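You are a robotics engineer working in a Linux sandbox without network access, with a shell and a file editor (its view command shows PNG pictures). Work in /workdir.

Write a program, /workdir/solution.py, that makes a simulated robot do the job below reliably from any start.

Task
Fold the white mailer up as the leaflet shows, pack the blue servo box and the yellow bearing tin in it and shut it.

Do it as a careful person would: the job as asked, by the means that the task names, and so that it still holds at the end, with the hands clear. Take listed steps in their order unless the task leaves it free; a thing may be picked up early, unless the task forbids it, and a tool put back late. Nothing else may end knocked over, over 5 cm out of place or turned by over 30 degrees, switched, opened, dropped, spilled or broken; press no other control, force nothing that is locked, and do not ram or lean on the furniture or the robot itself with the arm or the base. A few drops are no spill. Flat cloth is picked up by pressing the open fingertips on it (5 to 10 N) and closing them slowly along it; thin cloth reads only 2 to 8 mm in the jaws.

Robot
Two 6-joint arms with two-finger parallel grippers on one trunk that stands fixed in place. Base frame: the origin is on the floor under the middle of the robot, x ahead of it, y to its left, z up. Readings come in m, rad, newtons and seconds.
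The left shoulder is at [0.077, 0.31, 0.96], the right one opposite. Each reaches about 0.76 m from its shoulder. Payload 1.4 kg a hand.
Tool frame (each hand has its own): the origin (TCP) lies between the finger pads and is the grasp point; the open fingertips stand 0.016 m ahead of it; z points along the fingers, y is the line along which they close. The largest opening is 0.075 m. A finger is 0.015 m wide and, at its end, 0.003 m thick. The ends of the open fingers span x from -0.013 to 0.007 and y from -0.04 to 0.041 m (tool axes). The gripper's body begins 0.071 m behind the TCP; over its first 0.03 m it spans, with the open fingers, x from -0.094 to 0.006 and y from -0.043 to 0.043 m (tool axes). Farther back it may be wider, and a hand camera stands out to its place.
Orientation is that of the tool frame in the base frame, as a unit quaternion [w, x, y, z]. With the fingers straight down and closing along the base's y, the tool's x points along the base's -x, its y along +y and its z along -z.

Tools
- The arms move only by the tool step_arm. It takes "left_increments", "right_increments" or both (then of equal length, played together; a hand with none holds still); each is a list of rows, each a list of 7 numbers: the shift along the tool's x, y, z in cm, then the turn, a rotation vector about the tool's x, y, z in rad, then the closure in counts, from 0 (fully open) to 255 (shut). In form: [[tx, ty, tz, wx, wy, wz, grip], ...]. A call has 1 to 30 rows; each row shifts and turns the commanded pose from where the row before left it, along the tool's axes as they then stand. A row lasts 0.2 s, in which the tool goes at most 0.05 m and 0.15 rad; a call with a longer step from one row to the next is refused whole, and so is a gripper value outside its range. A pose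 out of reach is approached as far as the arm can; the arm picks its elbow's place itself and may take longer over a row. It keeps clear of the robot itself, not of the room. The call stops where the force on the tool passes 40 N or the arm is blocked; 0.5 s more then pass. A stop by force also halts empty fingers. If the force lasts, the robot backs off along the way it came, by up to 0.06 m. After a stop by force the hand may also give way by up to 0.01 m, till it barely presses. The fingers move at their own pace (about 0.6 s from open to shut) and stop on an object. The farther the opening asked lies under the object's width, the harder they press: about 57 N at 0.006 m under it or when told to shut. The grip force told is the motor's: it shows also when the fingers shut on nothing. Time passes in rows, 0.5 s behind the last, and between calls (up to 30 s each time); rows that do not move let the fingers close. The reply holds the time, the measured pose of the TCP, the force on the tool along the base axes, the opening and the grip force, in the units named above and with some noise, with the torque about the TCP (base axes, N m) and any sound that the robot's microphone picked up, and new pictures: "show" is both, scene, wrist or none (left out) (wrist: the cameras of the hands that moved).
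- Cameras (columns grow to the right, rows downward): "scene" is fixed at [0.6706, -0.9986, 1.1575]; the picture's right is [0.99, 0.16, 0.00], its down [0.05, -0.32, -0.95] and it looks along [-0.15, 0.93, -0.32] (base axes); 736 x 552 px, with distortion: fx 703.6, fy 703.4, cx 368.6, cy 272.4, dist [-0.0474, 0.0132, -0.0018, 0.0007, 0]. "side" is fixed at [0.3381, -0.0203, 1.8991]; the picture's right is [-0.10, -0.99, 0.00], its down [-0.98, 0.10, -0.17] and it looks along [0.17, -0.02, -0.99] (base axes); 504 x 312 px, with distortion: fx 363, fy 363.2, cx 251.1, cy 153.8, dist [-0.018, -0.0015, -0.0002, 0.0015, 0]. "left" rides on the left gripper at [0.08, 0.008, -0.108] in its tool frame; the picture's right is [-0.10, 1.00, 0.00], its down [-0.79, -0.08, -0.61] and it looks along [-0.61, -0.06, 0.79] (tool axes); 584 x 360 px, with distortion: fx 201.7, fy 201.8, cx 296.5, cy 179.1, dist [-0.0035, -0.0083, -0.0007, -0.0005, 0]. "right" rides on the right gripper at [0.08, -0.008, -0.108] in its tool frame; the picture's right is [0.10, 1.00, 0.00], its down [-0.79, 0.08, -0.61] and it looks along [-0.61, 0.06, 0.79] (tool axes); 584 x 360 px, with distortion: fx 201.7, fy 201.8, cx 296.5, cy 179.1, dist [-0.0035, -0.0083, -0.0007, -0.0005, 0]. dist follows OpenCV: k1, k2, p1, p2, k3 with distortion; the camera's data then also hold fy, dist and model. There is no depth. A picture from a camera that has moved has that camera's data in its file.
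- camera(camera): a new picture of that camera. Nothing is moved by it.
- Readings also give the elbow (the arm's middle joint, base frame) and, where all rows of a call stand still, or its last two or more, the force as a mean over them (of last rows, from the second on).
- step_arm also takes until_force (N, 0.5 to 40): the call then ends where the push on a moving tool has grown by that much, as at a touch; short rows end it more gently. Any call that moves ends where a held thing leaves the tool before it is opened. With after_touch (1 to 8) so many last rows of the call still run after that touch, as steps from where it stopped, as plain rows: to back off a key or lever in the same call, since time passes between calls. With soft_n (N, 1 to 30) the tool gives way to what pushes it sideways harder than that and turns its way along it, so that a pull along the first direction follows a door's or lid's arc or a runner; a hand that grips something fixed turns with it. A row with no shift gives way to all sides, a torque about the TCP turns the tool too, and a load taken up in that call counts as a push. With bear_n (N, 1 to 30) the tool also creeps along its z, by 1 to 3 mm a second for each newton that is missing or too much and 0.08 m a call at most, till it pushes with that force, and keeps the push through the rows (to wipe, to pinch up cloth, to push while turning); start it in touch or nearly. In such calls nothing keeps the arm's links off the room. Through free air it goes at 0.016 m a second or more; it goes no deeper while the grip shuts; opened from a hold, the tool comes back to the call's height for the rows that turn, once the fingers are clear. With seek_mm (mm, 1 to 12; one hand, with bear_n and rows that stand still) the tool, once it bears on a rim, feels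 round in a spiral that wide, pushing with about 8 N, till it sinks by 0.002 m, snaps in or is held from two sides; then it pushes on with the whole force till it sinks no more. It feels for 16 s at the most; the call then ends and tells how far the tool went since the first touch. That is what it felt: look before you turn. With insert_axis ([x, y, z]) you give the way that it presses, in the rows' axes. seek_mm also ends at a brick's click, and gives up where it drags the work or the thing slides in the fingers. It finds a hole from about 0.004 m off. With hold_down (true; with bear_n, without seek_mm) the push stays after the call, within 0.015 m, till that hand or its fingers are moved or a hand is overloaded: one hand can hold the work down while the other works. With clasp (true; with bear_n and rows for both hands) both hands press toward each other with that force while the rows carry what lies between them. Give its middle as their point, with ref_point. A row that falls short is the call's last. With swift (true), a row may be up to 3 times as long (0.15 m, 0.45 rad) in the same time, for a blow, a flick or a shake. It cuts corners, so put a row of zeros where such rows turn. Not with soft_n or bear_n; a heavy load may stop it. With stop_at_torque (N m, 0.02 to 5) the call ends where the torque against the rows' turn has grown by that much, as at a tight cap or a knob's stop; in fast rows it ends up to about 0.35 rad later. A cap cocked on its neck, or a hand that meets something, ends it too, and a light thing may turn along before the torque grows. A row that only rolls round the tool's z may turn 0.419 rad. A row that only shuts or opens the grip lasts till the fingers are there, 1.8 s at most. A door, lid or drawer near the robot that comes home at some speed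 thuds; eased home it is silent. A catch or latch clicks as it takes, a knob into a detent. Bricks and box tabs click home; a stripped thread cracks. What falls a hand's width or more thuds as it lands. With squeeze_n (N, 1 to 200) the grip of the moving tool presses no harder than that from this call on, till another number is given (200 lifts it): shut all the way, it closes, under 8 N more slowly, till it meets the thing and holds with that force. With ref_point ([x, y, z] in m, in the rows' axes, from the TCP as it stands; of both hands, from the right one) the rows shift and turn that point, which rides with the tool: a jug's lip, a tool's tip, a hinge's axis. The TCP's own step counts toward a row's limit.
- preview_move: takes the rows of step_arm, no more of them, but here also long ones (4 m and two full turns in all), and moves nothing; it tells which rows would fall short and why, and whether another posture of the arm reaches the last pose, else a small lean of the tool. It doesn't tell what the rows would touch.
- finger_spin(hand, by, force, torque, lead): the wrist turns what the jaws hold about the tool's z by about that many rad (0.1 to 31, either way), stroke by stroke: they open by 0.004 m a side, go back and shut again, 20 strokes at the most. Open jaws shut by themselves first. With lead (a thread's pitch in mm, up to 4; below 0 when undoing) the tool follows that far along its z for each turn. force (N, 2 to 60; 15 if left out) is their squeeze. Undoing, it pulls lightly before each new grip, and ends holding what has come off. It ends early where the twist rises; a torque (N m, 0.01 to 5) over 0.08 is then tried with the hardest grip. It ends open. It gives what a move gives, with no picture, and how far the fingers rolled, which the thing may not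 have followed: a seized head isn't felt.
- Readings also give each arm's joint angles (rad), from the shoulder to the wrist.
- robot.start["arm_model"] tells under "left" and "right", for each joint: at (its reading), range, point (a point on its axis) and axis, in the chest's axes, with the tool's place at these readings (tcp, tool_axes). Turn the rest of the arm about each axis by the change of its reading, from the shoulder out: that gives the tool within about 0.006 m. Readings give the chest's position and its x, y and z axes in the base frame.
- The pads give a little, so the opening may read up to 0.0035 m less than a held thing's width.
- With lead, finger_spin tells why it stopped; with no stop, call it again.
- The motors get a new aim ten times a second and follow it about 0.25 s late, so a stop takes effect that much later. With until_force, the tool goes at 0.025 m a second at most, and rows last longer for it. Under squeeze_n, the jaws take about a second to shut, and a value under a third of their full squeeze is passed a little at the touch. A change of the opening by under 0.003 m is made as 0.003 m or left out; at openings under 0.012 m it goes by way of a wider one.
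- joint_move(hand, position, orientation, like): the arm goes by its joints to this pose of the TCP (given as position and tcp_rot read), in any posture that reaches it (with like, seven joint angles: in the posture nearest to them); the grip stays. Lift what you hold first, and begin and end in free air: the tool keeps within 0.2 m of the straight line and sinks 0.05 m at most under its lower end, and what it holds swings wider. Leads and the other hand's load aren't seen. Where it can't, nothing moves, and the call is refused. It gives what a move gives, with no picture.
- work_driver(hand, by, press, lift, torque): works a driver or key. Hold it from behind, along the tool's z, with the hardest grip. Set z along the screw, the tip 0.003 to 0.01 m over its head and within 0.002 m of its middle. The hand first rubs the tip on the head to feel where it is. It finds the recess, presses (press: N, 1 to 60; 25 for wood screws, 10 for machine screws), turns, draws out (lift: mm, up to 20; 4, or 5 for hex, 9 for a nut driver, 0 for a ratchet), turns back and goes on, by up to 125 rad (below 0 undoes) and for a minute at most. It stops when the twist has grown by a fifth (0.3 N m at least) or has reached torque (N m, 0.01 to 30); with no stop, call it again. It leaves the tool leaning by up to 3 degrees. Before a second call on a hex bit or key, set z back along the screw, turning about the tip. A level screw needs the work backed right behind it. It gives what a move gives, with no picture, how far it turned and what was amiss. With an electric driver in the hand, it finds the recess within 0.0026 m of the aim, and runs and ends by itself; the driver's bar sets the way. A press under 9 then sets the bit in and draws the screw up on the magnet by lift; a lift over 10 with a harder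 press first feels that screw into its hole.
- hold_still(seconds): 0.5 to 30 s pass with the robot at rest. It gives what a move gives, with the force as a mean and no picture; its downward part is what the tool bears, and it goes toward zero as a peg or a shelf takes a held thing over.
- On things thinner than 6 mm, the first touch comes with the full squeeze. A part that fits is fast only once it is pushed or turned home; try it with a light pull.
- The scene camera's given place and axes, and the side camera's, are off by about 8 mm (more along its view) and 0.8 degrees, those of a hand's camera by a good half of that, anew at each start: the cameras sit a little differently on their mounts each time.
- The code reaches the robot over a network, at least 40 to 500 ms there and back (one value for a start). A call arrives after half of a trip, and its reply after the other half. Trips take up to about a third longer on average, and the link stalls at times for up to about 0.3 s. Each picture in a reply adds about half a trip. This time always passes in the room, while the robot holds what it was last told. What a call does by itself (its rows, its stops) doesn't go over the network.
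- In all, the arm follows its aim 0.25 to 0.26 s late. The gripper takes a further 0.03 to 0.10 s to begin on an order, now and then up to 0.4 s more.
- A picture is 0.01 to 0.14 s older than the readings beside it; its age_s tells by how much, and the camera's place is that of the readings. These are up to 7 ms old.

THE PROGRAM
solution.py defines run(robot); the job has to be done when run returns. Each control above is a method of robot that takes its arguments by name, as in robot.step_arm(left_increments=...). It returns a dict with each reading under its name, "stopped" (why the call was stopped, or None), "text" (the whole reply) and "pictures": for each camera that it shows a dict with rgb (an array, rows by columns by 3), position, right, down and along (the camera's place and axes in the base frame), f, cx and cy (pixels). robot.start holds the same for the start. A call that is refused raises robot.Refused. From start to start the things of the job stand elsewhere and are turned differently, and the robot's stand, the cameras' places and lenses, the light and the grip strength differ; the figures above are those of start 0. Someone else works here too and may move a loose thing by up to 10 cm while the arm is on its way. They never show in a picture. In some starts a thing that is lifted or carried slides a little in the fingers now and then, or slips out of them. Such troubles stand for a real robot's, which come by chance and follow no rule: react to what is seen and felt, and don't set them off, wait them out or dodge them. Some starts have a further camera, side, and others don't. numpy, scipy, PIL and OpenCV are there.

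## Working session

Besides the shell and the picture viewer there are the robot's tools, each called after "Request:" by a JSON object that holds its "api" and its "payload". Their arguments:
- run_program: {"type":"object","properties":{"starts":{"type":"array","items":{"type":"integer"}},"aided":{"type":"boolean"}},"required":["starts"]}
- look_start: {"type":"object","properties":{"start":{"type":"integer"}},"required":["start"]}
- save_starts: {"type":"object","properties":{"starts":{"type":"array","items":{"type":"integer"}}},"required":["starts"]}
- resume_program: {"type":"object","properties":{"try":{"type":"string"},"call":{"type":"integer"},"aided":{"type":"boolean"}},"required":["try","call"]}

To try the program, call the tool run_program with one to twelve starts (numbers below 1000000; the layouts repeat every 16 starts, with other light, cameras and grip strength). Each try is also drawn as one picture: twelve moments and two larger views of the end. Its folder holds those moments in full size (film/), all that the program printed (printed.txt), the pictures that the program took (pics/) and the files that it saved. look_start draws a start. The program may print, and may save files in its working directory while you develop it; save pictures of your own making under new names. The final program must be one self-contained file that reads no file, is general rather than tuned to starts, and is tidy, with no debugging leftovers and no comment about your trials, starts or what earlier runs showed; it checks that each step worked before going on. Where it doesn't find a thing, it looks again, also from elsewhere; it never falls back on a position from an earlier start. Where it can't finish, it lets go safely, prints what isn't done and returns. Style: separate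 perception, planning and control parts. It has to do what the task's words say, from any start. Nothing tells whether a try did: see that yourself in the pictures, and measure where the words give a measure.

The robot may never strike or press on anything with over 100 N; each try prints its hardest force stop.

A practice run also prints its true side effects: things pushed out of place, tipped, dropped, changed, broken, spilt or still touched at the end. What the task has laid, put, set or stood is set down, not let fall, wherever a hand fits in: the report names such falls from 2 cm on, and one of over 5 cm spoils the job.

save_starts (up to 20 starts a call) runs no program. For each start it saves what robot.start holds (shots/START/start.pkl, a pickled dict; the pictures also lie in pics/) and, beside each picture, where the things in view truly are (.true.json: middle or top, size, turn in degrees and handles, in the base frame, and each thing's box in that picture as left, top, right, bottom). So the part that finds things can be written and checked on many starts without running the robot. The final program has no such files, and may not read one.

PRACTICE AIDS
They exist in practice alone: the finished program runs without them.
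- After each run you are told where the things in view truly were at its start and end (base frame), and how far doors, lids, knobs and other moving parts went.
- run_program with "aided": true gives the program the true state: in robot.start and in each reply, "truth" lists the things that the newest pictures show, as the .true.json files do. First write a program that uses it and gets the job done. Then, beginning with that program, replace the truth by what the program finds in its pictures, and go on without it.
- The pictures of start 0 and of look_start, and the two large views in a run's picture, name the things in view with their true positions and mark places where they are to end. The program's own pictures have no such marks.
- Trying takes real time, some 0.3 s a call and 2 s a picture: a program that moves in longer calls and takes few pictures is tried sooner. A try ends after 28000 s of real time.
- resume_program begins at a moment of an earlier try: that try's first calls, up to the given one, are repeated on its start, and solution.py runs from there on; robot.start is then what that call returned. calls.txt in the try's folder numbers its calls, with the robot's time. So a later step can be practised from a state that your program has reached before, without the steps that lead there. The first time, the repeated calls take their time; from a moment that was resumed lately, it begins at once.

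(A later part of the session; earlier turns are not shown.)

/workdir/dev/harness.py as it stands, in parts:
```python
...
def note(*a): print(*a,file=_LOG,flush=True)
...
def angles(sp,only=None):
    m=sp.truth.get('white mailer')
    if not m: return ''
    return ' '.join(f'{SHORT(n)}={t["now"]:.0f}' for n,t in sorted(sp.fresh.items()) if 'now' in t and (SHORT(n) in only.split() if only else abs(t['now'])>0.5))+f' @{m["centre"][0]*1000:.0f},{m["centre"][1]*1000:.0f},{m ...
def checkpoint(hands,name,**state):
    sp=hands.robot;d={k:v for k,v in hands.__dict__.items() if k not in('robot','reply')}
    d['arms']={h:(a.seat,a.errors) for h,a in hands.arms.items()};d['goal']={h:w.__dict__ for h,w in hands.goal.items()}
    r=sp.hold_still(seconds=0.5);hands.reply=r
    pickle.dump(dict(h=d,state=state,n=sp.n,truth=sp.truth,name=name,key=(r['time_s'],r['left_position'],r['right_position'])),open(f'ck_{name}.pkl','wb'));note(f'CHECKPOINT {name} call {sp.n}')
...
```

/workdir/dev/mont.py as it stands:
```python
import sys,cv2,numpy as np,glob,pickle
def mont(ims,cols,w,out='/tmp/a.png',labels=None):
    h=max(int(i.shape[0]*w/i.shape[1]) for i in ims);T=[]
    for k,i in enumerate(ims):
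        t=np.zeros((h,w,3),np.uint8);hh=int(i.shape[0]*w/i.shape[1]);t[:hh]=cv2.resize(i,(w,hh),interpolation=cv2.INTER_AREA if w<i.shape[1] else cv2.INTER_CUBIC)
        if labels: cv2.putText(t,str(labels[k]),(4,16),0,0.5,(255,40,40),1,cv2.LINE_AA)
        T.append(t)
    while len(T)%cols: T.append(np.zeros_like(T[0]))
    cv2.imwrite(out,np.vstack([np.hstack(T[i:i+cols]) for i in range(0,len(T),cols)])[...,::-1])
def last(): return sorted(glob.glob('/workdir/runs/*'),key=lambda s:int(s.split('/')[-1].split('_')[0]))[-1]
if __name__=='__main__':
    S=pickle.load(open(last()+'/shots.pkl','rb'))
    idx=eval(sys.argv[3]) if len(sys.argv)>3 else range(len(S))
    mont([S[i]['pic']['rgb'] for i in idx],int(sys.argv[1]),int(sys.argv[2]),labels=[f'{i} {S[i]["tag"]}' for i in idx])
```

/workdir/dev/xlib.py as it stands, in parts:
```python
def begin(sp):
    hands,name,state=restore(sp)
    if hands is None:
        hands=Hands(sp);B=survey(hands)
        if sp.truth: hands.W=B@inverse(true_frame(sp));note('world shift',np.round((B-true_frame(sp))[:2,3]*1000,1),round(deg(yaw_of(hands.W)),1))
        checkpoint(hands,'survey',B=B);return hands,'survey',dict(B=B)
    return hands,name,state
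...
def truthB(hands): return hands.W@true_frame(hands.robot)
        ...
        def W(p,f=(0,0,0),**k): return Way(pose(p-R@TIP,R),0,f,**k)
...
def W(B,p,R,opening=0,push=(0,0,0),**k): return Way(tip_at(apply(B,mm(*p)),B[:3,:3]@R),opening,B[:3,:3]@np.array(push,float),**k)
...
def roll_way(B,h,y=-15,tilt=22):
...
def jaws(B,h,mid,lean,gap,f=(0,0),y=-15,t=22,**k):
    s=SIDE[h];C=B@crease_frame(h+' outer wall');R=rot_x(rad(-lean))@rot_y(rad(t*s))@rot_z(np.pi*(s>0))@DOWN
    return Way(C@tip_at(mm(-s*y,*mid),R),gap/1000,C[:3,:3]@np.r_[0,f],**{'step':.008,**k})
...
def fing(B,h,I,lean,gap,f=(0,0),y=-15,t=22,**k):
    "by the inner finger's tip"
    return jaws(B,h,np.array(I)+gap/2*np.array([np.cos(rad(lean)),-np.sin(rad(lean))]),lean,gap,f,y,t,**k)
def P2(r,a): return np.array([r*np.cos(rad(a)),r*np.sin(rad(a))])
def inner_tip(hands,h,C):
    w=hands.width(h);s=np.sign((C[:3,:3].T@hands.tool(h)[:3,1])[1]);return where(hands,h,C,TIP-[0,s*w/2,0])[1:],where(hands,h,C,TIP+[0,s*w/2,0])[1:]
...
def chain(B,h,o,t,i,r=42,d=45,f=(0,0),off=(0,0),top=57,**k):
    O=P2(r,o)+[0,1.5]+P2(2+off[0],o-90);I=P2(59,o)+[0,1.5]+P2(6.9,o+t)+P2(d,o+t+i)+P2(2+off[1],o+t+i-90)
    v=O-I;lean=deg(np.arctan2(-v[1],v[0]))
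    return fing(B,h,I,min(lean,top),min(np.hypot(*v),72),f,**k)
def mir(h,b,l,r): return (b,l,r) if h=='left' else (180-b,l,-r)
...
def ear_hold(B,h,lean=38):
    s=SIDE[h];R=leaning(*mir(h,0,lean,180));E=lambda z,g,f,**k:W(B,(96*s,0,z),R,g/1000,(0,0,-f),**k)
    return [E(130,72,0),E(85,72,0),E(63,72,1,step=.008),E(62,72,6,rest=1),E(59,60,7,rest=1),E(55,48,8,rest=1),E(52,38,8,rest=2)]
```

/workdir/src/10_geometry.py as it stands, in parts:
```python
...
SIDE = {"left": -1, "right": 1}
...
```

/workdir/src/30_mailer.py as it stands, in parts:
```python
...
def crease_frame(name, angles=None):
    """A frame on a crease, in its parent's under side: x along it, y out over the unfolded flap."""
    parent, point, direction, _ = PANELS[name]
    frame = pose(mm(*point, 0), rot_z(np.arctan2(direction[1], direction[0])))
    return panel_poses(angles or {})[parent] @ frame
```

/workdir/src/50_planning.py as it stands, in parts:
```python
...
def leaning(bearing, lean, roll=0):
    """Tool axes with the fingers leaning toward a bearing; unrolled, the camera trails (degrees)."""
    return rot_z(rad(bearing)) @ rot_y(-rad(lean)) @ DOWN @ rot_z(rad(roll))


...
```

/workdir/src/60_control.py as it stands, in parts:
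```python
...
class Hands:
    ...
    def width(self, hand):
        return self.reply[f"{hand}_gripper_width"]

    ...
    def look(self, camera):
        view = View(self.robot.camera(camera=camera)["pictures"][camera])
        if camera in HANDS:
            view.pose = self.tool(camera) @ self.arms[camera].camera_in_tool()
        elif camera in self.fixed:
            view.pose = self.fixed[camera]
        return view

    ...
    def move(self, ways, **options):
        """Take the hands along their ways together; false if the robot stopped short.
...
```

```bash
cd /workdir; dev/lg; python3 dev/mont.py 2 600
```

```text
resumed /workdir/runs/046_start2/ck_lears.pkl 0.0004
ear al90 r37 th140 BW=73 FW=69 RBE=-8 RFE=148 @397,4,-87
ear al-92 r41 th139 BW=70 FW=68 RBE=138 RFE=84 @397,4,-87
BW=70 FW=68 LBE=75 LFE=81 LLW=26 RFE=84 RIW=21 RWT=1 @397,4,-87
risen [8.6 105.5] [28.5 76.7] 35 0.1 BW=70 FW=68 LBE=81 LFE=81 LIW=34 LOW=70 LWT=8 RBE=78 RFE=84 @397,4,-87
back [67.3 57.8] [78.8 41.4] 20 0.1 BW=70 FW=68 LBE=75 LFE=81 LIW=23 LOW=36 LWT=2 RBE=78 RFE=84 @397,4,-87
CHECKPOINT raised call 119
on [68.4 57.5] [79.9 41.1] 20 0.0 BW=70 LBE=75 LFE=81 LIW=23 LOW=35 LWT=2 RBE=74 RFE=84 @397,3,-86
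[94.4 2.7 63.5]
close [68.4 57.5] [79.9 41.1] 20 0.1 BW=75 LBE=75 LFE=81 LIW=23 LOW=35 LWT=2 RBE=75 RFE=85 @397,3,-86
[94.6 2. 61.5] 0.062
close [68.4 57.5] [79.9 41.1] 20 0.0 BW=82 LBE=75 LFE=81 LIW=23 LOW=35 LWT=2 RBE=74 RFE=86 @397,3,-86
[94.4 1.1 58. ] 0.0483
close [68.4 57.5] [79.9 41.1] 20 0.0 LBE=81 LFE=81 LIW=23 LOW=35 LWT=2 RBE=75 RFE=87 @397,3,-86
[94.6 -0. 54.2] 0.0377
CHECKPOINT earhold call 126
calls 126 real 52
```

View /tmp/a.png

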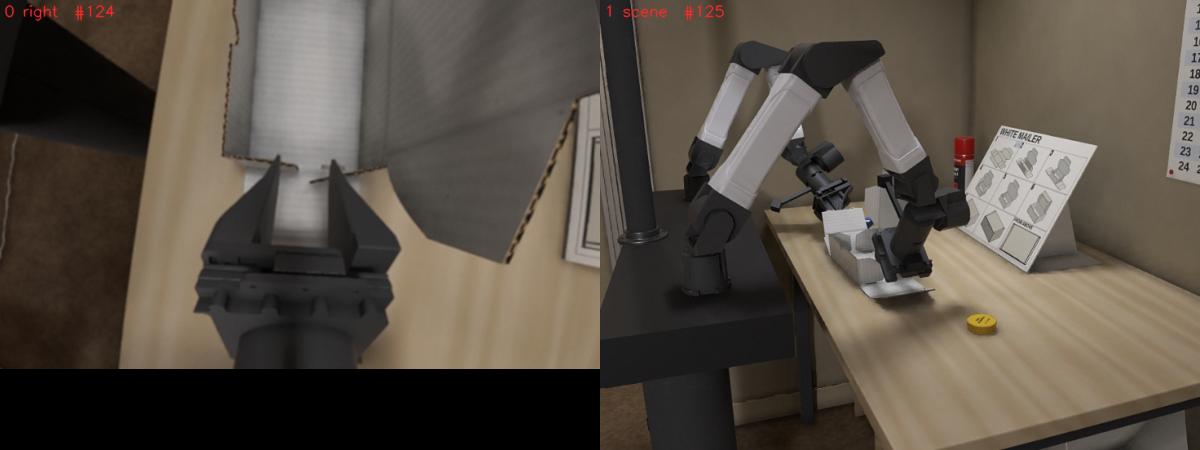

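```bash
cd /workdir; cat >> dev/xlib.py <<'E'
def roll(hands,L,B,finish=True):
    sp=hands.robot;C=B@crease_frame(L+' outer wall');H=L[0].upper()
    def st(t): note(t,*inner_tip(hands,L,C),round(hands.width(L)*1000),hands.reply[L+'_gripper_force'],angles(sp,f'{H}OW {H}WT {H}IW FW BW {H}FE {H}BE'))
    hands.move({L:[fing(B,L,P2(84,52),55,25,P2(.4,140)),fing(B,L,P2(80,68),55,35,P2(.6,160)),fing(B,L,P2(79,82),55,40,(-.8,0))]},squeeze_n=10);st('risen')
    for I,lean,gap,f in(((-3,77),55,44,(-1.5,-.5)),((-9,75),55,42,(-2.5,-2)),((-14,70),50,38,(-2,-3.5)),((-19,64),45,34,(-1,-4))):
        hands.move({L:fing(B,L,I,lean,gap,f)});st(I)
    for s,r,d,f in(((89,80,45),36,22,(0,-2.5)),((89,88,55),33,30,(0,-1.5)),((89,90,70),26,38,(0,-1.2))):
        hands.move({L:chain(B,L,*s,r,d,f)});st(s)
    hands.move({L:jaws(B,L,(-3.5,23),0,0,(0,-3),rest=3)},squeeze_n=10);st('sq10')
    hands.move({L:jaws(B,L,(-3.5,23),0,0,(0,-3),rest=3)},squeeze_n=30);st('sq30')
    if finish: hands.move({L:roll_way(B,L)[-1]});st('off');hands.look(L)
E
cat > dev/x.py <<'E'
def main(sp):
    hands,name,S=begin(sp);L='left';R='right';B=truthB(hands)
    hands.move({R:W(B,(96,0,48),leaning(*mir(R,0,38,180)),.024,(0,0,-8),rest=2)});note(angles(sp))
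    roll(hands,L,B)
    checkpoint(hands,'lside')
E
dev/mk dev/x.py
```

```text
(no output)
```

Request:
{"api": "resume_program", "payload": {"try": "048_start2", "call": 126, "aided": true}}

```text
start 2: the program ran to its end; ended at 392 s after 14 calls; force stops 0; side effects: parcel right front ear is still touched; parcel right back ear is still touched; parcel left inner is still touched; picture: runs/049_start2/film.png
truly, at the start (base frame, m): white mailer middle [0.41, 0.05, 0.741], turned -77.0 degrees; blue servo box middle [0.467, 0.336, 0.75], turned -33.0 degrees; white mailer inside top [0.414, 0.051, 0.743], turned -77.0 degrees; yellow bearing tin middle [0.488, -0.346, 0.748], turned 44.0 degrees; white mailer right front ear middle [0.354, -0.086, 0.741], turned to -0.0 degrees (shut 90.0, open 0.0); white mailer right outer wall middle [0.438, -0.075, 0.741], turned to -0.0 degrees (shut 90.0, open 0.0); white mailer right wall top middle [0.445, -0.107, 0.741], turned to 0.0 degrees (shut 90.0, open 0.0); white mailer right inner wall middle [0.453, -0.138, 0.741], turned to 0.0 degrees (shut 90.0, open 0.0); white mailer front wall middle [0.326, 0.031, 0.741], turned to 0.0 degrees (shut 90.0, open 0.0); white mailer right back ear middle [0.519, -0.048, 0.741], turned to 0.0 degrees (shut 90.0, open 0.0); white mailer back wall middle [0.494, 0.069, 0.741], turned to -0.0 degrees (shut 90.0, open 0.0); white mailer left front ear middle [0.301, 0.148, 0.741], turned to -0.0 degrees (shut 90.0, open 0.0); white mailer left outer wall middle [0.381, 0.175, 0.741], turned to -0.0 degrees (shut 90.0, open 0.0); white mailer right lid wing middle [0.601, -0.018, 0.741], turned to 0.0 degrees (shut 90.0, open 0.0); white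 mailer left inner wall middle [0.367, 0.238, 0.741], turned to 0.0 degrees (shut 90.0, open 0.0); white mailer left wall top middle [0.374, 0.207, 0.741], turned to 0.0 degrees (shut 90.0, open 0.0)
truly, at the end (base frame, m): white mailer middle [0.399, -0.028, 0.741], turned -84.0 degrees; blue servo box middle [0.467, 0.336, 0.75], turned -33.0 degrees; white mailer inside top [0.403, -0.028, 0.743], turned -84.0 degrees; yellow bearing tin middle [0.488, -0.346, 0.748], turned 44.0 degrees; white mailer left inner wall middle [0.388, 0.076, 0.836], turned to 6.4 degrees (shut 90.0, open 0.0); white mailer right front ear middle [0.37, -0.112, 0.771], turned to 126.4 degrees (shut 90.0, open 0.0); white mailer right back ear middle [0.441, -0.109, 0.769], turned to 112.8 degrees (shut 90.0, open 0.0); white mailer left wall top middle [0.388, 0.077, 0.804], turned to 3.4 degrees (shut 90.0, open 0.0); white mailer left lid wing middle [0.421, 0.068, 0.856], turned to 74.0 degrees (shut 90.0, open 0.0); white mailer right outer wall middle [0.413, -0.155, 0.742], turned to 0.8 degrees (shut 90.0, open 0.0); white mailer left outer wall middle [0.388, 0.073, 0.771], turned to 82.8 degrees (shut 90.0, open 0.0); white mailer left front ear middle [0.356, 0.063, 0.771], turned to 88.5 degrees (shut 90.0, open 0.0); white mailer right lid wing middle [0.464, -0.131, 0.856], turned to 0.0 degrees (shut 90.0, open 0.0); white mailer left back ear middle [0.419, 0.07, 0.769], turned to 89.9 degrees (shut 90.0, open 0.0); white mailer front wall middle [0.341, -0.034, 0.771], turned to 85.7 degrees (shut 90.0, open 0.0); white mailer back wall middle [0.454, -0.022, 0.771], turned to 92.4 degrees (shut 90.0, open 0.0)
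truly, parts that move: white mailer right front ear turns from 90 (shut) to 0 (open) degrees: -0 at the start, -6.5 to 147.8 on the way, 126.4 at the end; white mailer right outer wall turns from 90 (shut) to 0 (open) degrees: -0 at the start, -0 to 2.4 on the way, 0.8 at the end; white mailer right wall top turns from 90 (shut) to 0 (open) degrees: 0 at the start, 0 to 0.6 on the way, 0.6 at the end; white mailer right inner wall turns from 90 (shut) to 0 (open) degrees: 0 at the start, 0 to 21.2 on the way, 21.1 at the end; white mailer front wall turns from 90 (shut) to 0 (open) degrees: 0 at the start, 0 to 88.2 on the way, 85.7 at the end; white mailer right back ear turns from 90 (shut) to 0 (open) degrees: 0 at the start, -8.3 to 137.6 on the way, 112.8 at the end; white mailer back wall turns from 90 (shut) to 0 (open) degrees: -0 at the start, -0 to 92.4 on the way, 92.4 at the end; white mailer left front ear turns from 90 (shut) to 0 (open) degrees: -0 at the start, -0 to 90 on the way, 88.5 at the end
```

```bash
cd /workdir; dev/lg; python3 dev/mont.py 2 600
```

```text
resumed /workdir/runs/048_start2/ck_earhold.pkl 0.0009
LBE=88 LFE=82 LIW=23 LLW=26 LOW=35 LWT=2 RBE=75 RFE=90 RIW=21 RWT=1 @397,3,-86
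risen [15.5 80.5] [38.7 48.1] 40 0.1 LBE=89 LFE=89 LIW=-14 LOW=81 LWT=-5 @398,2,-86 tilt 2
(-3, 77) [2.3 73.7] [27.7 38.4] 44 0.1 LBE=89 LFE=89 LIW=-17 LOW=82 LWT=-7 @396,-5,-85 tilt 2
(-9, 75) [-1.3 67.7] [24.6 32.8] 44 0.1 LBE=89 LFE=89 LIW=-20 LOW=84 LWT=-9 @396,-8,-84
(-14, 70) [-5.4 61.3] [19.8 33.6] 38 0.1 LBE=89 LFE=89 LIW=-14 LOW=83 LWT=-9 @396,-12,-83
(-19, 64) [-9. 61.6] [16. 37.9] 34 0.0 FW=88 LBE=89 LFE=89 LIW=-12 LOW=84 LWT=-8 @397,-14,-83
(89, 80, 45) [-19.1 61.9] [8.7 47.8] 31 0.0 FW=88 LBE=90 LFE=90 LIW=-8 LOW=90 LWT=-3 @398,-18,-83
(89, 88, 55) [-8.7 34. ] [19.2 31.6] 28 0.0 FW=88 LBE=90 LFE=90 LIW=3 LOW=90 LWT=3 @397,-18,-83
(89, 90, 70) [-2. 26.5] [22.6 29.5] 25 0.0 BW=92 FW=88 LBE=90 LFE=90 LIW=4 LOW=90 LWT=3 @400,-28,-84
sq10 [6.4 21. ] [6.4 21. ] 0 23.3 BW=92 FW=88 LBE=90 LFE=89 LIW=6 LOW=87 LWT=3 @400,-28,-84
sq30 [6.3 20.9] [6.3 20.9] 0 23.1 BW=92 FW=88 LBE=90 LFE=89 LIW=6 LOW=87 LWT=3 @400,-28,-84
off [-10. 85.7] [20. 86.4] 30 0.0 BW=92 FW=86 LBE=90 LFE=88 LIW=6 LOW=83 LWT=3 @399,-28,-84
CHECKPOINT lside call 140
calls 140 real 33
```

```bash
cd /workdir; cat >> dev/xlib.py <<'E'
def E_(B,h,g,f=12,lean=38,**k): return W(B,(96*SIDE[h],0,np.interp(g,(18,38,48,60,72),(47,53,57,61,63))),leaning(*mir(h,0,lean,180)),g/1000,(0,0,-f),**k)
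def roll(hands,L,B,finish=True,other=None):
    sp=hands.robot;C=B@crease_frame(L+' outer wall');H=L[0].upper()
    def st(t): note(t,*inner_tip(hands,L,C),round(hands.width(L)*1000),hands.reply[L+'_gripper_force'],angles(sp,f'{H}OW {H}WT {H}IW FW BW {H}FE {H}BE {H}LW'))
    def close(*G):
        if other: hands.move({other:[E_(B,other,g,rest=1) for g in G]});st(f'closed {G[-1]}')
    hands.move({L:[fing(B,L,P2(84,52),55,25,P2(.4,140)),fing(B,L,P2(80,68),55,35,P2(.6,160)),fing(B,L,P2(79,84),55,40,(-.8,0))]},squeeze_n=10);st('risen')
    close(60,48,36,28)
    for I,lean,gap,f in(((-3,77),55,44,(-1.5,-.5)),((-9,75),55,42,(-2.5,-2)),((-14,70),50,38,(-2,-3.5)),((-19,64),45,34,(-1,-4))):
        hands.move({L:fing(B,L,I,lean,gap,f)});st(I)
    close(16)
    for s,r,d,f in(((89,80,45),36,22,(0,-2.5)),((89,88,55),33,30,(0,-1.5)),((89,90,70),26,38,(0,-1.2))):
        hands.move({L:chain(B,L,*s,r,d,f)});st(s)
    hands.move({L:jaws(B,L,(-3.5,23),0,0,(0,-3),rest=3)},squeeze_n=10);st('sq10')
    hands.move({L:jaws(B,L,(-3.5,23),0,0,(0,-3),rest=3)},squeeze_n=30);st('sq30')
    if finish: hands.move({L:roll_way(B,L)[-1]});st('off');hands.look(L)
E
cat > dev/x.py <<'E'
def main(sp):
    hands,name,S=begin(sp);L='left';R='right';B=truthB(hands)
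    hands.move({R:ear_hold(B,R)[:3]+[E_(B,R,72,rest=1)]});note(angles(sp))
    roll(hands,L,B,other=R)
    checkpoint(hands,'lside')
E
dev/mk dev/x.py
```

```text
(no output)
```

Request:
{"api": "resume_program", "payload": {"try": "048_start2", "call": 119, "aided": true}}

```text
start 2: the program ran to its end; ended at 392 s after 16 calls; force stops 0; side effects: parcel right front ear is still touched; parcel right back ear is still touched; picture: runs/050_start2/film.png
truly, at the start (base frame, m): white mailer middle [0.41, 0.05, 0.741], turned -77.0 degrees; blue servo box middle [0.467, 0.336, 0.75], turned -33.0 degrees; white mailer inside top [0.414, 0.051, 0.743], turned -77.0 degrees; yellow bearing tin middle [0.488, -0.346, 0.748], turned 44.0 degrees; white mailer right front ear middle [0.354, -0.086, 0.741], turned to -0.0 degrees (shut 90.0, open 0.0); white mailer right outer wall middle [0.438, -0.075, 0.741], turned to -0.0 degrees (shut 90.0, open 0.0); white mailer right wall top middle [0.445, -0.107, 0.741], turned to 0.0 degrees (shut 90.0, open 0.0); white mailer right inner wall middle [0.453, -0.138, 0.741], turned to 0.0 degrees (shut 90.0, open 0.0); white mailer front wall middle [0.326, 0.031, 0.741], turned to 0.0 degrees (shut 90.0, open 0.0); white mailer right back ear middle [0.519, -0.048, 0.741], turned to 0.0 degrees (shut 90.0, open 0.0); white mailer back wall middle [0.494, 0.069, 0.741], turned to -0.0 degrees (shut 90.0, open 0.0); white mailer left front ear middle [0.301, 0.148, 0.741], turned to -0.0 degrees (shut 90.0, open 0.0); white mailer left outer wall middle [0.381, 0.175, 0.741], turned to -0.0 degrees (shut 90.0, open 0.0); white mailer right lid wing middle [0.601, -0.018, 0.741], turned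 to 0.0 degrees (shut 90.0, open 0.0); white mailer left inner wall middle [0.367, 0.238, 0.741], turned to 0.0 degrees (shut 90.0, open 0.0); white mailer left wall top middle [0.374, 0.207, 0.741], turned to 0.0 degrees (shut 90.0, open 0.0)
truly, at the end (base frame, m): white mailer middle [0.397, 0.003, 0.742], turned -86.0 degrees; blue servo box middle [0.467, 0.336, 0.75], turned -33.0 degrees; white mailer inside top [0.401, 0.003, 0.744], turned -86.0 degrees; yellow bearing tin middle [0.488, -0.346, 0.748], turned 44.0 degrees; white mailer left wall top middle [0.391, 0.102, 0.805], turned to 23.8 degrees (shut 90.0, open 0.0); white mailer right back ear middle [0.435, -0.096, 0.769], turned to 76.9 degrees (shut 90.0, open 0.0); white mailer right front ear middle [0.372, -0.096, 0.77], turned to 86.3 degrees (shut 90.0, open 0.0); white mailer left inner wall middle [0.392, 0.077, 0.793], turned to 101.5 degrees (shut 90.0, open 0.0); white mailer right outer wall middle [0.405, -0.125, 0.742], turned to 0.8 degrees (shut 90.0, open 0.0); white mailer left front ear middle [0.36, 0.095, 0.771], turned to 89.3 degrees (shut 90.0, open 0.0); white mailer left outer wall middle [0.391, 0.102, 0.773], turned to 86.8 degrees (shut 90.0, open 0.0); white mailer right lid wing middle [0.459, -0.103, 0.856], turned to 0.0 degrees (shut 90.0, open 0.0); white mailer right wall top middle [0.408, -0.158, 0.742], turned to 0.6 degrees (shut 90.0, open 0.0); white mailer left lid wing middle [0.446, 0.114, 0.858], turned to -2.6 degrees (shut 90.0, open 0.0); white mailer left back ear middle [0.422, 0.099, 0.771], turned to 89.4 degrees (shut 90.0, open 0.0); white mailer right inner wall middle [0.409, -0.188, 0.753], turned to 21.1 degrees (shut 90.0, open 0.0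)
truly, parts that move: white mailer right front ear turns from 90 (shut) to 0 (open) degrees: -0 at the start, -6.5 to 147.8 on the way, 86.3 at the end; white mailer right outer wall turns from 90 (shut) to 0 (open) degrees: -0 at the start, -0 to 0.8 on the way, 0.8 at the end; white mailer right wall top turns from 90 (shut) to 0 (open) degrees: 0 at the start, 0 to 0.6 on the way, 0.6 at the end; white mailer right inner wall turns from 90 (shut) to 0 (open) degrees: 0 at the start, 0 to 21.2 on the way, 21.1 at the end; white mailer front wall turns from 90 (shut) to 0 (open) degrees: 0 at the start, 0 to 90.2 on the way, 90.2 at the end; white mailer right back ear turns from 90 (shut) to 0 (open) degrees: 0 at the start, -8.3 to 137.6 on the way, 76.9 at the end; white mailer back wall turns from 90 (shut) to 0 (open) degrees: -0 at the start, -0 to 86.3 on the way, 70.2 at the end; white mailer left front ear turns from 90 (shut) to 0 (open) degrees: -0 at the start, -0 to 90.3 on the way, 89.3 at the end
```

```bash
cd /workdir; dev/lg; python3 dev/mont.py 2 600
```

```text
resumed /workdir/runs/048_start2/ck_raised.pkl 0.0003
BW=70 LBE=75 LFE=81 LIW=23 LOW=35 LWT=2 RBE=74 RFE=84 RIW=21 RWT=1 @397,3,-86
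risen [7.8 81.8] [30.5 49.2] 40 0.2 LBE=86 LFE=87 LIW=23 LLW=26 LOW=82 LWT=3 @397,3,-86
closed 28 [7.8 81.8] [30.5 49.2] 40 0.1 LBE=89 LFE=89 LIW=25 LLW=1 LOW=82 LWT=3 @397,3,-86
(-3, 77) [-3.5 82.6] [21. 46.4] 44 0.0 LBE=89 LFE=89 LIW=33 LLW=-5 LOW=86 LWT=7 @397,3,-86
(-9, 75) [-10.8 80.5] [12.3 46.6] 41 0.8 LBE=90 LFE=90 LIW=39 LLW=-5 LOW=90 LWT=10 @397,3,-86
(-14, 70) [-13.9 78. ] [9.9 48.4] 38 0.7 LBE=90 LFE=90 LIW=47 LLW=-5 LOW=90 LWT=14 @397,3,-86
(-19, 64) [-17.5 72.6] [6.4 48. ] 34 1.2 LBE=90 LFE=90 LIW=60 LLW=-4 LOW=90 LWT=24 @397,3,-86
closed 16 [-18.1 71.2] [6. 46.8] 34 1.6 LBE=90 LFE=90 LIW=63 LLW=-3 LOW=90 LWT=26 @397,3,-86
(89, 80, 45) [-26. 59.7] [2.4 45.4] 32 0.5 LBE=90 LFE=90 LIW=89 LLW=-3 LOW=90 LWT=28 @397,3,-86
(89, 88, 55) [-27.7 43.9] [0.8 39.6] 29 0.7 FW=90 LBE=90 LFE=90 LIW=116 LOW=90 LWT=24 @397,3,-86
(89, 90, 70) [-21.4 31.5] [1.5 33. ] 23 0.8 FW=90 LBE=90 LFE=90 LIW=134 LOW=90 LWT=23 @397,3,-86
sq10 [-17.2 31.1] [1.3 30.8] 18 7.9 FW=90 LBE=90 LFE=90 LIW=133 LOW=90 LWT=28 @397,3,-86
sq30 [-12.9 30.7] [0.6 30.6] 14 26.4 FW=90 LBE=90 LFE=90 LIW=130 LOW=91 LWT=38 @397,3,-86
off [-18.5 85.9] [11.7 85.7] 30 0.0 LBE=89 LFE=89 LIW=102 LLW=-3 LOW=87 LWT=24 @397,3,-86 tilt 1
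CHECKPOINT lside call 135
calls 135 real 45
```

```bash
cd /workdir; ls; ls dev src; wc -l src/* dev/*.py; cat dev/mk; cat dev/lg
```

```text
__pycache__
dev
pics
runs
shots
solution.py
src
start0
dev:
__pycache__
bot.py
cam.py
core.py
d1.py
d2.py
d3.py
d4.py
d5.py
d6.py
d7.py
design.py
flat.py
geo.py
guard.pkl
harness.py
k0.py
kin.py
leaf.py
lg
mk
mont.py
summ.py
t1.py
t2.py
t3.py
t4.py
t5.py
t6.py
t7.py
t8.py
x.py
xlib.py

src:
10_geometry.py
20_arm.py
30_mailer.py
40_perception.py
50_planning.py
60_control.py
70_survey.py
  104 src/10_geometry.py
  125 src/20_arm.py
   97 src/30_mailer.py
  198 src/40_perception.py
  156 src/50_planning.py
  127 src/60_control.py
   60 src/70_survey.py
   61 dev/bot.py
   20 dev/cam.py
    3 dev/core.py
   18 dev/d1.py
   10 dev/d2.py
   12 dev/d3.py
   20 dev/d4.py
   13 dev/d5.py
    7 dev/d6.py
    8 dev/d7.py
   72 dev/design.py
   39 dev/flat.py
   13 dev/geo.py
   56 dev/harness.py
   17 dev/k0.py
   53 dev/kin.py
    8 dev/leaf.py
   14 dev/mont.py
   18 dev/summ.py
   12 dev/t1.py
   42 dev/t2.py
   32 dev/t3.py
   12 dev/t4.py
   15 dev/t5.py
   30 dev/t6.py
   23 dev/t7.py
   13 dev/t8.py
    5 dev/x.py
  202 dev/xlib.py
 1715 total
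#!/bin/bash
# dev/mk experiment.py : build a development solution.py
cd /workdir; cat src/[0-9]*.py dev/harness.py dev/xlib.py $1 > solution.py; python3 -m py_compile solution.py
#!/bin/bash
d=$(ls -d /workdir/runs/* | sort -V | tail -1); sed 's/  */ /g;s/\[ /[/g' $d/log.txt | cut -c1-${1:-200}
```

```bash
cd /workdir; cat src/10_geometry.py src/20_arm.py src/30_mailer.py
```

```text
import cv2
import numpy as np
from scipy.ndimage import gaussian_filter, map_coordinates
from scipy.optimize import least_squares
from scipy.spatial.transform import Rotation

# ======================================================================================
# Geometry
# ======================================================================================

rad, deg = np.radians, np.degrees
HANDS = ("left", "right")
SIDE = {"left": -1, "right": 1}
OTHER = {"left": "right", "right": "left"}
TABLE_Z = 0.74


class Unfinished(Exception):
    """The job cannot go on; the message says what is not done."""


def mm(*values):
    return np.array(values, float) / 1000


def unit(v):
    v = np.asarray(v, float)
    return v / np.linalg.norm(v)


def wrap(angle):
    return (angle + np.pi) % (2 * np.pi) - np.pi


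def rot_x(a):
    c, s = np.cos(a), np.sin(a)
    return np.array([[1, 0, 0], [0, c, -s], [0, s, c]])


def rot_y(a):
    c, s = np.cos(a), np.sin(a)
    return np.array([[c, 0, s], [0, 1, 0], [-s, 0, c]])


def rot_z(a):
    c, s = np.cos(a), np.sin(a)
    return np.array([[c, -s, 0], [s, c, 0], [0, 0, 1]])


def rot_exp(w):
    return cv2.Rodrigues(np.array(w, float))[0]


def rot_log(R):
    return Rotation.from_matrix(R).as_rotvec()


def pose(p=(0, 0, 0), R=None):
    """A 4 x 4 rigid transform."""
    T = np.eye(4)
    T[:3, 3] = p
    if R is not None:
        T[:3, :3] = R
    return T


def nudge(v):
    """The small transform given by a shift and a rotation vector."""
    return pose(v[:3], rot_exp(v[3:]))


def inverse(T):
    return pose(-T[:3, :3].T @ T[:3, 3], T[:3, :3].T)


def apply(T, points):
    return np.asarray(points) @ T[:3, :3].T + T[:3, 3]


def on_table(x, y, yaw):
    return pose((x, y, TABLE_Z), rot_z(yaw))


def yaw_of(T):
    return np.arctan2(T[1, 0], T[0, 0])


def gap(A, B):
    """Distance and angle between two poses."""
    return np.linalg.norm(A[:3, 3] - B[:3, 3]), np.linalg.norm(rot_log(A[:3, :3].T @ B[:3, :3]))


def blend(A, B, t):
    turn = rot_exp(t * rot_log(A[:3, :3].T @ B[:3, :3]))
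    return pose(A[:3, 3] + t * (B[:3, 3] - A[:3, 3]), A[:3, :3] @ turn)


def attitude(fingers, camera_side):
    """Tool axes from the way the fingers point and the side that the camera is on."""
    z = unit(fingers)
    x = unit(np.asarray(camera_side, float) - z * (z @ camera_side))
    return np.column_stack([x, np.cross(z, x), z])


# ======================================================================================
# Arm model
# ======================================================================================

DOWN = np.diag([-1.0, 1.0, -1.0])
JOINT_LOW = np.array([-2.583, -1.536, 0.39, -1.536, 0.035, -2.059])
JOINT_HIGH = np.array([3.019, 2.059, 3.054, 1.536, 3.107, 2.059])
JOINT_STIFFNESS = np.array([80.0, 80.0, 80.0, 10.0, 10.0, 10.0])
JOINT_FLEX = np.array([0.002, 0.002, 0.001, 0.008, 0.01, 0.008])
JOINT_FRICTION = rad(np.array([0.25, 0.65, 0.45, 0.4, 0.35, 0.35]))
UPPER_ARM, FOREARM, FOREARM_BEND = 0.264, np.hypot(0.245, 0.06), np.arctan2(0.06, 0.245)
WRIST_LINK = 0.074
WRIST_TO_TCP = mm(44, 0, 166.3)
TIP = mm(0, 0, 16)
OPENING = 0.075


def arm_root(hand):
    return np.array([0.06, -0.3 * SIDE[hand], 0.96])


def arm_chain(hand, q):
    """The TCP's pose, and a point on and the direction of each joint's axis."""
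    s, root = SIDE[hand], arm_root(hand)
    R1 = rot_z(s * q[0])
    shoulder = root + 0.02 * R1[:, 0]
    elbow = shoulder + UPPER_ARM * (R1 @ rot_y(q[1]))[:, 2]
    wrist = elbow + FOREARM * (R1 @ rot_y(q[1] + q[2] - FOREARM_BEND))[:, 2]
    R4 = R1 @ rot_y(q[1] + q[2] + q[3] - np.pi)
    centre = wrist - WRIST_LINK * R4[:, 2]
    R5 = R4 @ rot_x(-s * (q[4] - np.pi / 2))
    R = R5 @ rot_z(-s * q[5]) @ DOWN
    points = np.array([root, shoulder, elbow, wrist, centre, centre])
    axes = np.array([[0, 0, s], R1[:, 1], R1[:, 1], R1[:, 1], -s * R4[:, 0], -s * R5[:, 2]])
    return pose(centre + R @ WRIST_TO_TCP, R), points, axes


def forward(hand, q):
    return arm_chain(hand, q)[0]


def backward(hand, T):
    """Joint angles for a pose of the TCP; beyond reach the arm is stretched toward it."""
    s = SIDE[hand]
    centre = T[:3, 3] - T[:3, :3] @ WRIST_TO_TCP - arm_root(hand)
    swing = np.arctan2(centre[1], centre[0])
    M = rot_z(-swing) @ T[:3, :3] @ DOWN
    pitch, roll = np.arctan2(M[0, 2], M[2, 2]), np.arctan2(M[1, 0], M[1, 1])
    lean = -np.arcsin(np.clip(M[1, 2], -1, 1))
    r = np.hypot(centre[0], centre[1]) - 0.02 + WRIST_LINK * np.sin(pitch)
    z = centre[2] + WRIST_LINK * np.cos(pitch)
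    cosine = (r * r + z * z - UPPER_ARM**2 - FOREARM**2) / (2 * UPPER_ARM * FOREARM)
    bend = np.arccos(np.clip(cosine, -1, 1))
    q2 = np.arctan2(r, z) - np.arctan2(FOREARM * np.sin(bend), UPPER_ARM + FOREARM * np.cos(bend))
    q3 = bend + FOREARM_BEND
    return np.array([s * swing, q2, q3, pitch + np.pi - q2 - q3, np.pi / 2 - s * lean, -s * roll])


def joint_room(q):
    """The least distance of any joint from its end."""
    return min((q - JOINT_LOW).min(), (JOINT_HIGH - q).min())


def joint_load(hand, q, force):
    """The joint torques that exert a force with the fingertips."""
    tool, points, axes = arm_chain(hand, q)
    return np.cross(axes, apply(tool, TIP) - points) @ force


def weight_load(hand, q):
    """The joint torques from the arm's own weight."""
    T, points, axes = arm_chain(hand, q)
    masses = np.array([1.47, 0.98, 0.47, 0.4, 0.6])
    centres = np.array([(points[1] + points[2]) / 2, (points[2] + points[3]) / 2,
                        0.3 * points[3] + 0.7 * points[4],
                        points[4] + 0.03 * T[:3, 2], points[4] + 0.09 * T[:3, 2]])
    borne = np.arange(1, 6)[None, :] >= np.arange(6)[:, None]
    moment = ((centres[None] - points[:, None]) * (borne * masses)[..., None]).sum(1)
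    return 9.81 * (axes[:, 1] * moment[:, 0] - axes[:, 0] * moment[:, 1])


class ArmModel:
    """Where a hand and its camera truly are for given motor readings.

    The errors are rows of six: joint offsets, sag per newton metre, gain, the play in
    the gears, the place of the arm's root, and the camera's seat on the hand.
    """

    SPREAD = np.array([[0.03] * 6,
                       [0.001, 0.002, 0.002, 0.015, 0.015, 0.001],
                       [0.006] * 6,
                       [0.002, 0.001, 0.001, 0.001, 0.001, 0.001],
                       [0.004] * 3 + [0.004] * 3,
                       [0.007] * 3 + [0.008] * 3])
    MIDDLE = np.array([0.6, 1.0, 1.3, 0.9, np.pi / 2, 0.0])

    def __init__(self, hand, seat):
        self.hand, self.seat = hand, seat
        self.errors = np.zeros((6, 6))

    def _joint_error(self, q, heading, load=None):
        offset, sag, gain, play = self.errors[:4]
        load = weight_load(self.hand, q) if load is None else load
        return offset + sag * load + gain * (q - self.MIDDLE) + play * heading

    def _root(self):
        root = pose(arm_root(self.hand))
        return root @ nudge(self.errors[4]) @ inverse(root)

    def tool(self, q, heading=0.0, load=None):
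        return self._root() @ forward(self.hand, q + self._joint_error(q, heading, load))

    def camera_in_tool(self):
        return pose(self.errors[5, :3]) @ self.seat @ pose(R=rot_exp(self.errors[5, 3:]))

    def joints(self, T, heading=0.0):
        """The motor readings at which the TCP truly has this pose."""
        wanted = backward(self.hand, inverse(self._root()) @ T)
        q = wanted - self.errors[0]
        return wanted - self._joint_error(q, heading)

    def reaches(self, T, room=0.03):
        return joint_room(self.joints(T)) > room


# ======================================================================================
# The mailer: its die line in mm, from the middle of the floor, x right, y toward the lid
# ======================================================================================

BOARD = 0.003


def mirrored(outline):
    return [(-x, y) for x, y in outline[::-1]]


def both_halves(half):
    return list(half) + mirrored(half)


def flipped(outline):
    return [(x, -y) for x, y in outline[::-1]]


EAR = [(95, 60.3), (144.7, 60.3), (147.9, 63.5), (147.9, 98.7), (124, 112.3), (95, 114.6)]
WING = [(87.3, 118.7), (101, 122), (112.2, 130.3), (124.7, 143.9), (137.8, 165.2),
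        (137.8, 202.2), (87.3, 219.6)]
TUCK = [(83.4, 225.3), (83.4, 258.5), (80.8, 267.5), (73.3, 275.2), (63.5, 277.8)]
NOTCH = [(0, -106), (7.5, -108.5), (11.5, -116.8)]

# name: (parent, a point on the crease, the crease's direction, outline anticlockwise)
PANELS = {
    "floor": (None, None, None, both_halves([(98.3, -56.5), (98.3, 56.5)])),
    "front wall": ("floor", (0, -56.5), (-1, 0),
                   mirrored(NOTCH[1:]) + NOTCH + [(95, -116.8), (95, -56.5), (-95, -56.5),
                                                  (-95, -116.8)]),
    "back wall": ("floor", (0, 56.5), (1, 0), both_halves([(95, 56.5), (95, 115.5)])),
    "lid": ("back wall", (0, 115.5), (1, 0), both_halves([(87.3, 115.5), (87.3, 225.3)])),
    "tuck flap": ("lid", (0, 225.3), (1, 0), both_halves(TUCK)),
}
for _hand, _s in SIDE.items():
    for _name, _parent, _crease, _outline in (
        ("front ear", "front wall", 95, flipped(EAR)),
        ("back ear", "back wall", 95, EAR),
        ("lid wing", "lid", 87.3, WING),
        ("outer wall", "floor", 98.3, [(98.3, -58.3), (157.3, -58.3), (157.3, 58.3), (98.3, 58.3)]),
        ("wall top", f"{_hand} outer wall", 157.3,
         [(157.3, -54.4), (164.2, -54.4), (164.2, 54.4), (157.3, 54.4)]),
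        ("inner wall", f"{_hand} wall top", 164.2,
         [(164.2, -54.4), (222.8, -51.6), (222.8, 51.6), (164.2, 54.4)]),
    ):
        PANELS[f"{_hand} {_name}"] = (_parent, (_s * _crease, 0), (0, -_s),
                                      _outline if _s > 0 else mirrored(_outline))
CREASES = [name for name in PANELS if name != "floor"]


def panel_poses(angles):
    """For each panel the transform from the flat blank to its folded place."""
    poses = {"floor": np.eye(4)}
    for name in CREASES:
        parent, point, direction, _ = PANELS[name]
        hinge = np.append(mm(*point), BOARD / 2)
        R = rot_exp(np.append(direction, 0) * angles.get(name, 0.0))
        poses[name] = poses[parent] @ pose(hinge - R @ hinge, R)
    return poses


def blank_mask(x, y):
    """Which of these places (m) the flat blank covers."""
    image = np.zeros((1200, 1200), np.uint8)
    for *_, outline in PANELS.values():
        cv2.fillPoly(image, [np.round(np.array(outline) * 2 + 600).astype(np.int32)], 1)
    return map_coordinates(image, [y * 2000 + 600, x * 2000 + 600], order=0) > 0


def blank_rim(step=4.0):
    """Points on the outer rim of the flat blank's upper face, and their outward normals."""
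    points, normals = [], []
    for *_, outline in PANELS.values():
        for a, b in zip(np.array(outline), np.roll(outline, -1, 0)):
            length = np.linalg.norm(b - a)
            count = int(length / step) if length > 9 else 0
            for t in (np.arange(count) + 0.5) / max(count, 1):
                points.append((a + t * (b - a)) / 1000)
                normals.append([(b[1] - a[1]) / length, (a[0] - b[0]) / length])
    points, normals = np.array(points), np.array(normals)
    outside = ~blank_mask(*(points + 0.005 * normals).T)
    at_tab = (abs(points[:, 0]) > 0.22) & (abs(abs(points[:, 1]) - 0.03) < 0.014)
    keep = outside & ~at_tab
    return (np.column_stack([points[keep], np.full(keep.sum(), BOARD)]),
            np.column_stack([normals[keep], np.zeros(keep.sum())]))




def crease_frame(name, angles=None):
    """A frame on a crease, in its parent's under side: x along it, y out over the unfolded flap."""
    parent, point, direction, _ = PANELS[name]
    frame = pose(mm(*point, 0), rot_z(np.arctan2(direction[1], direction[0])))
    return panel_poses(angles or {})[parent] @ frame
```

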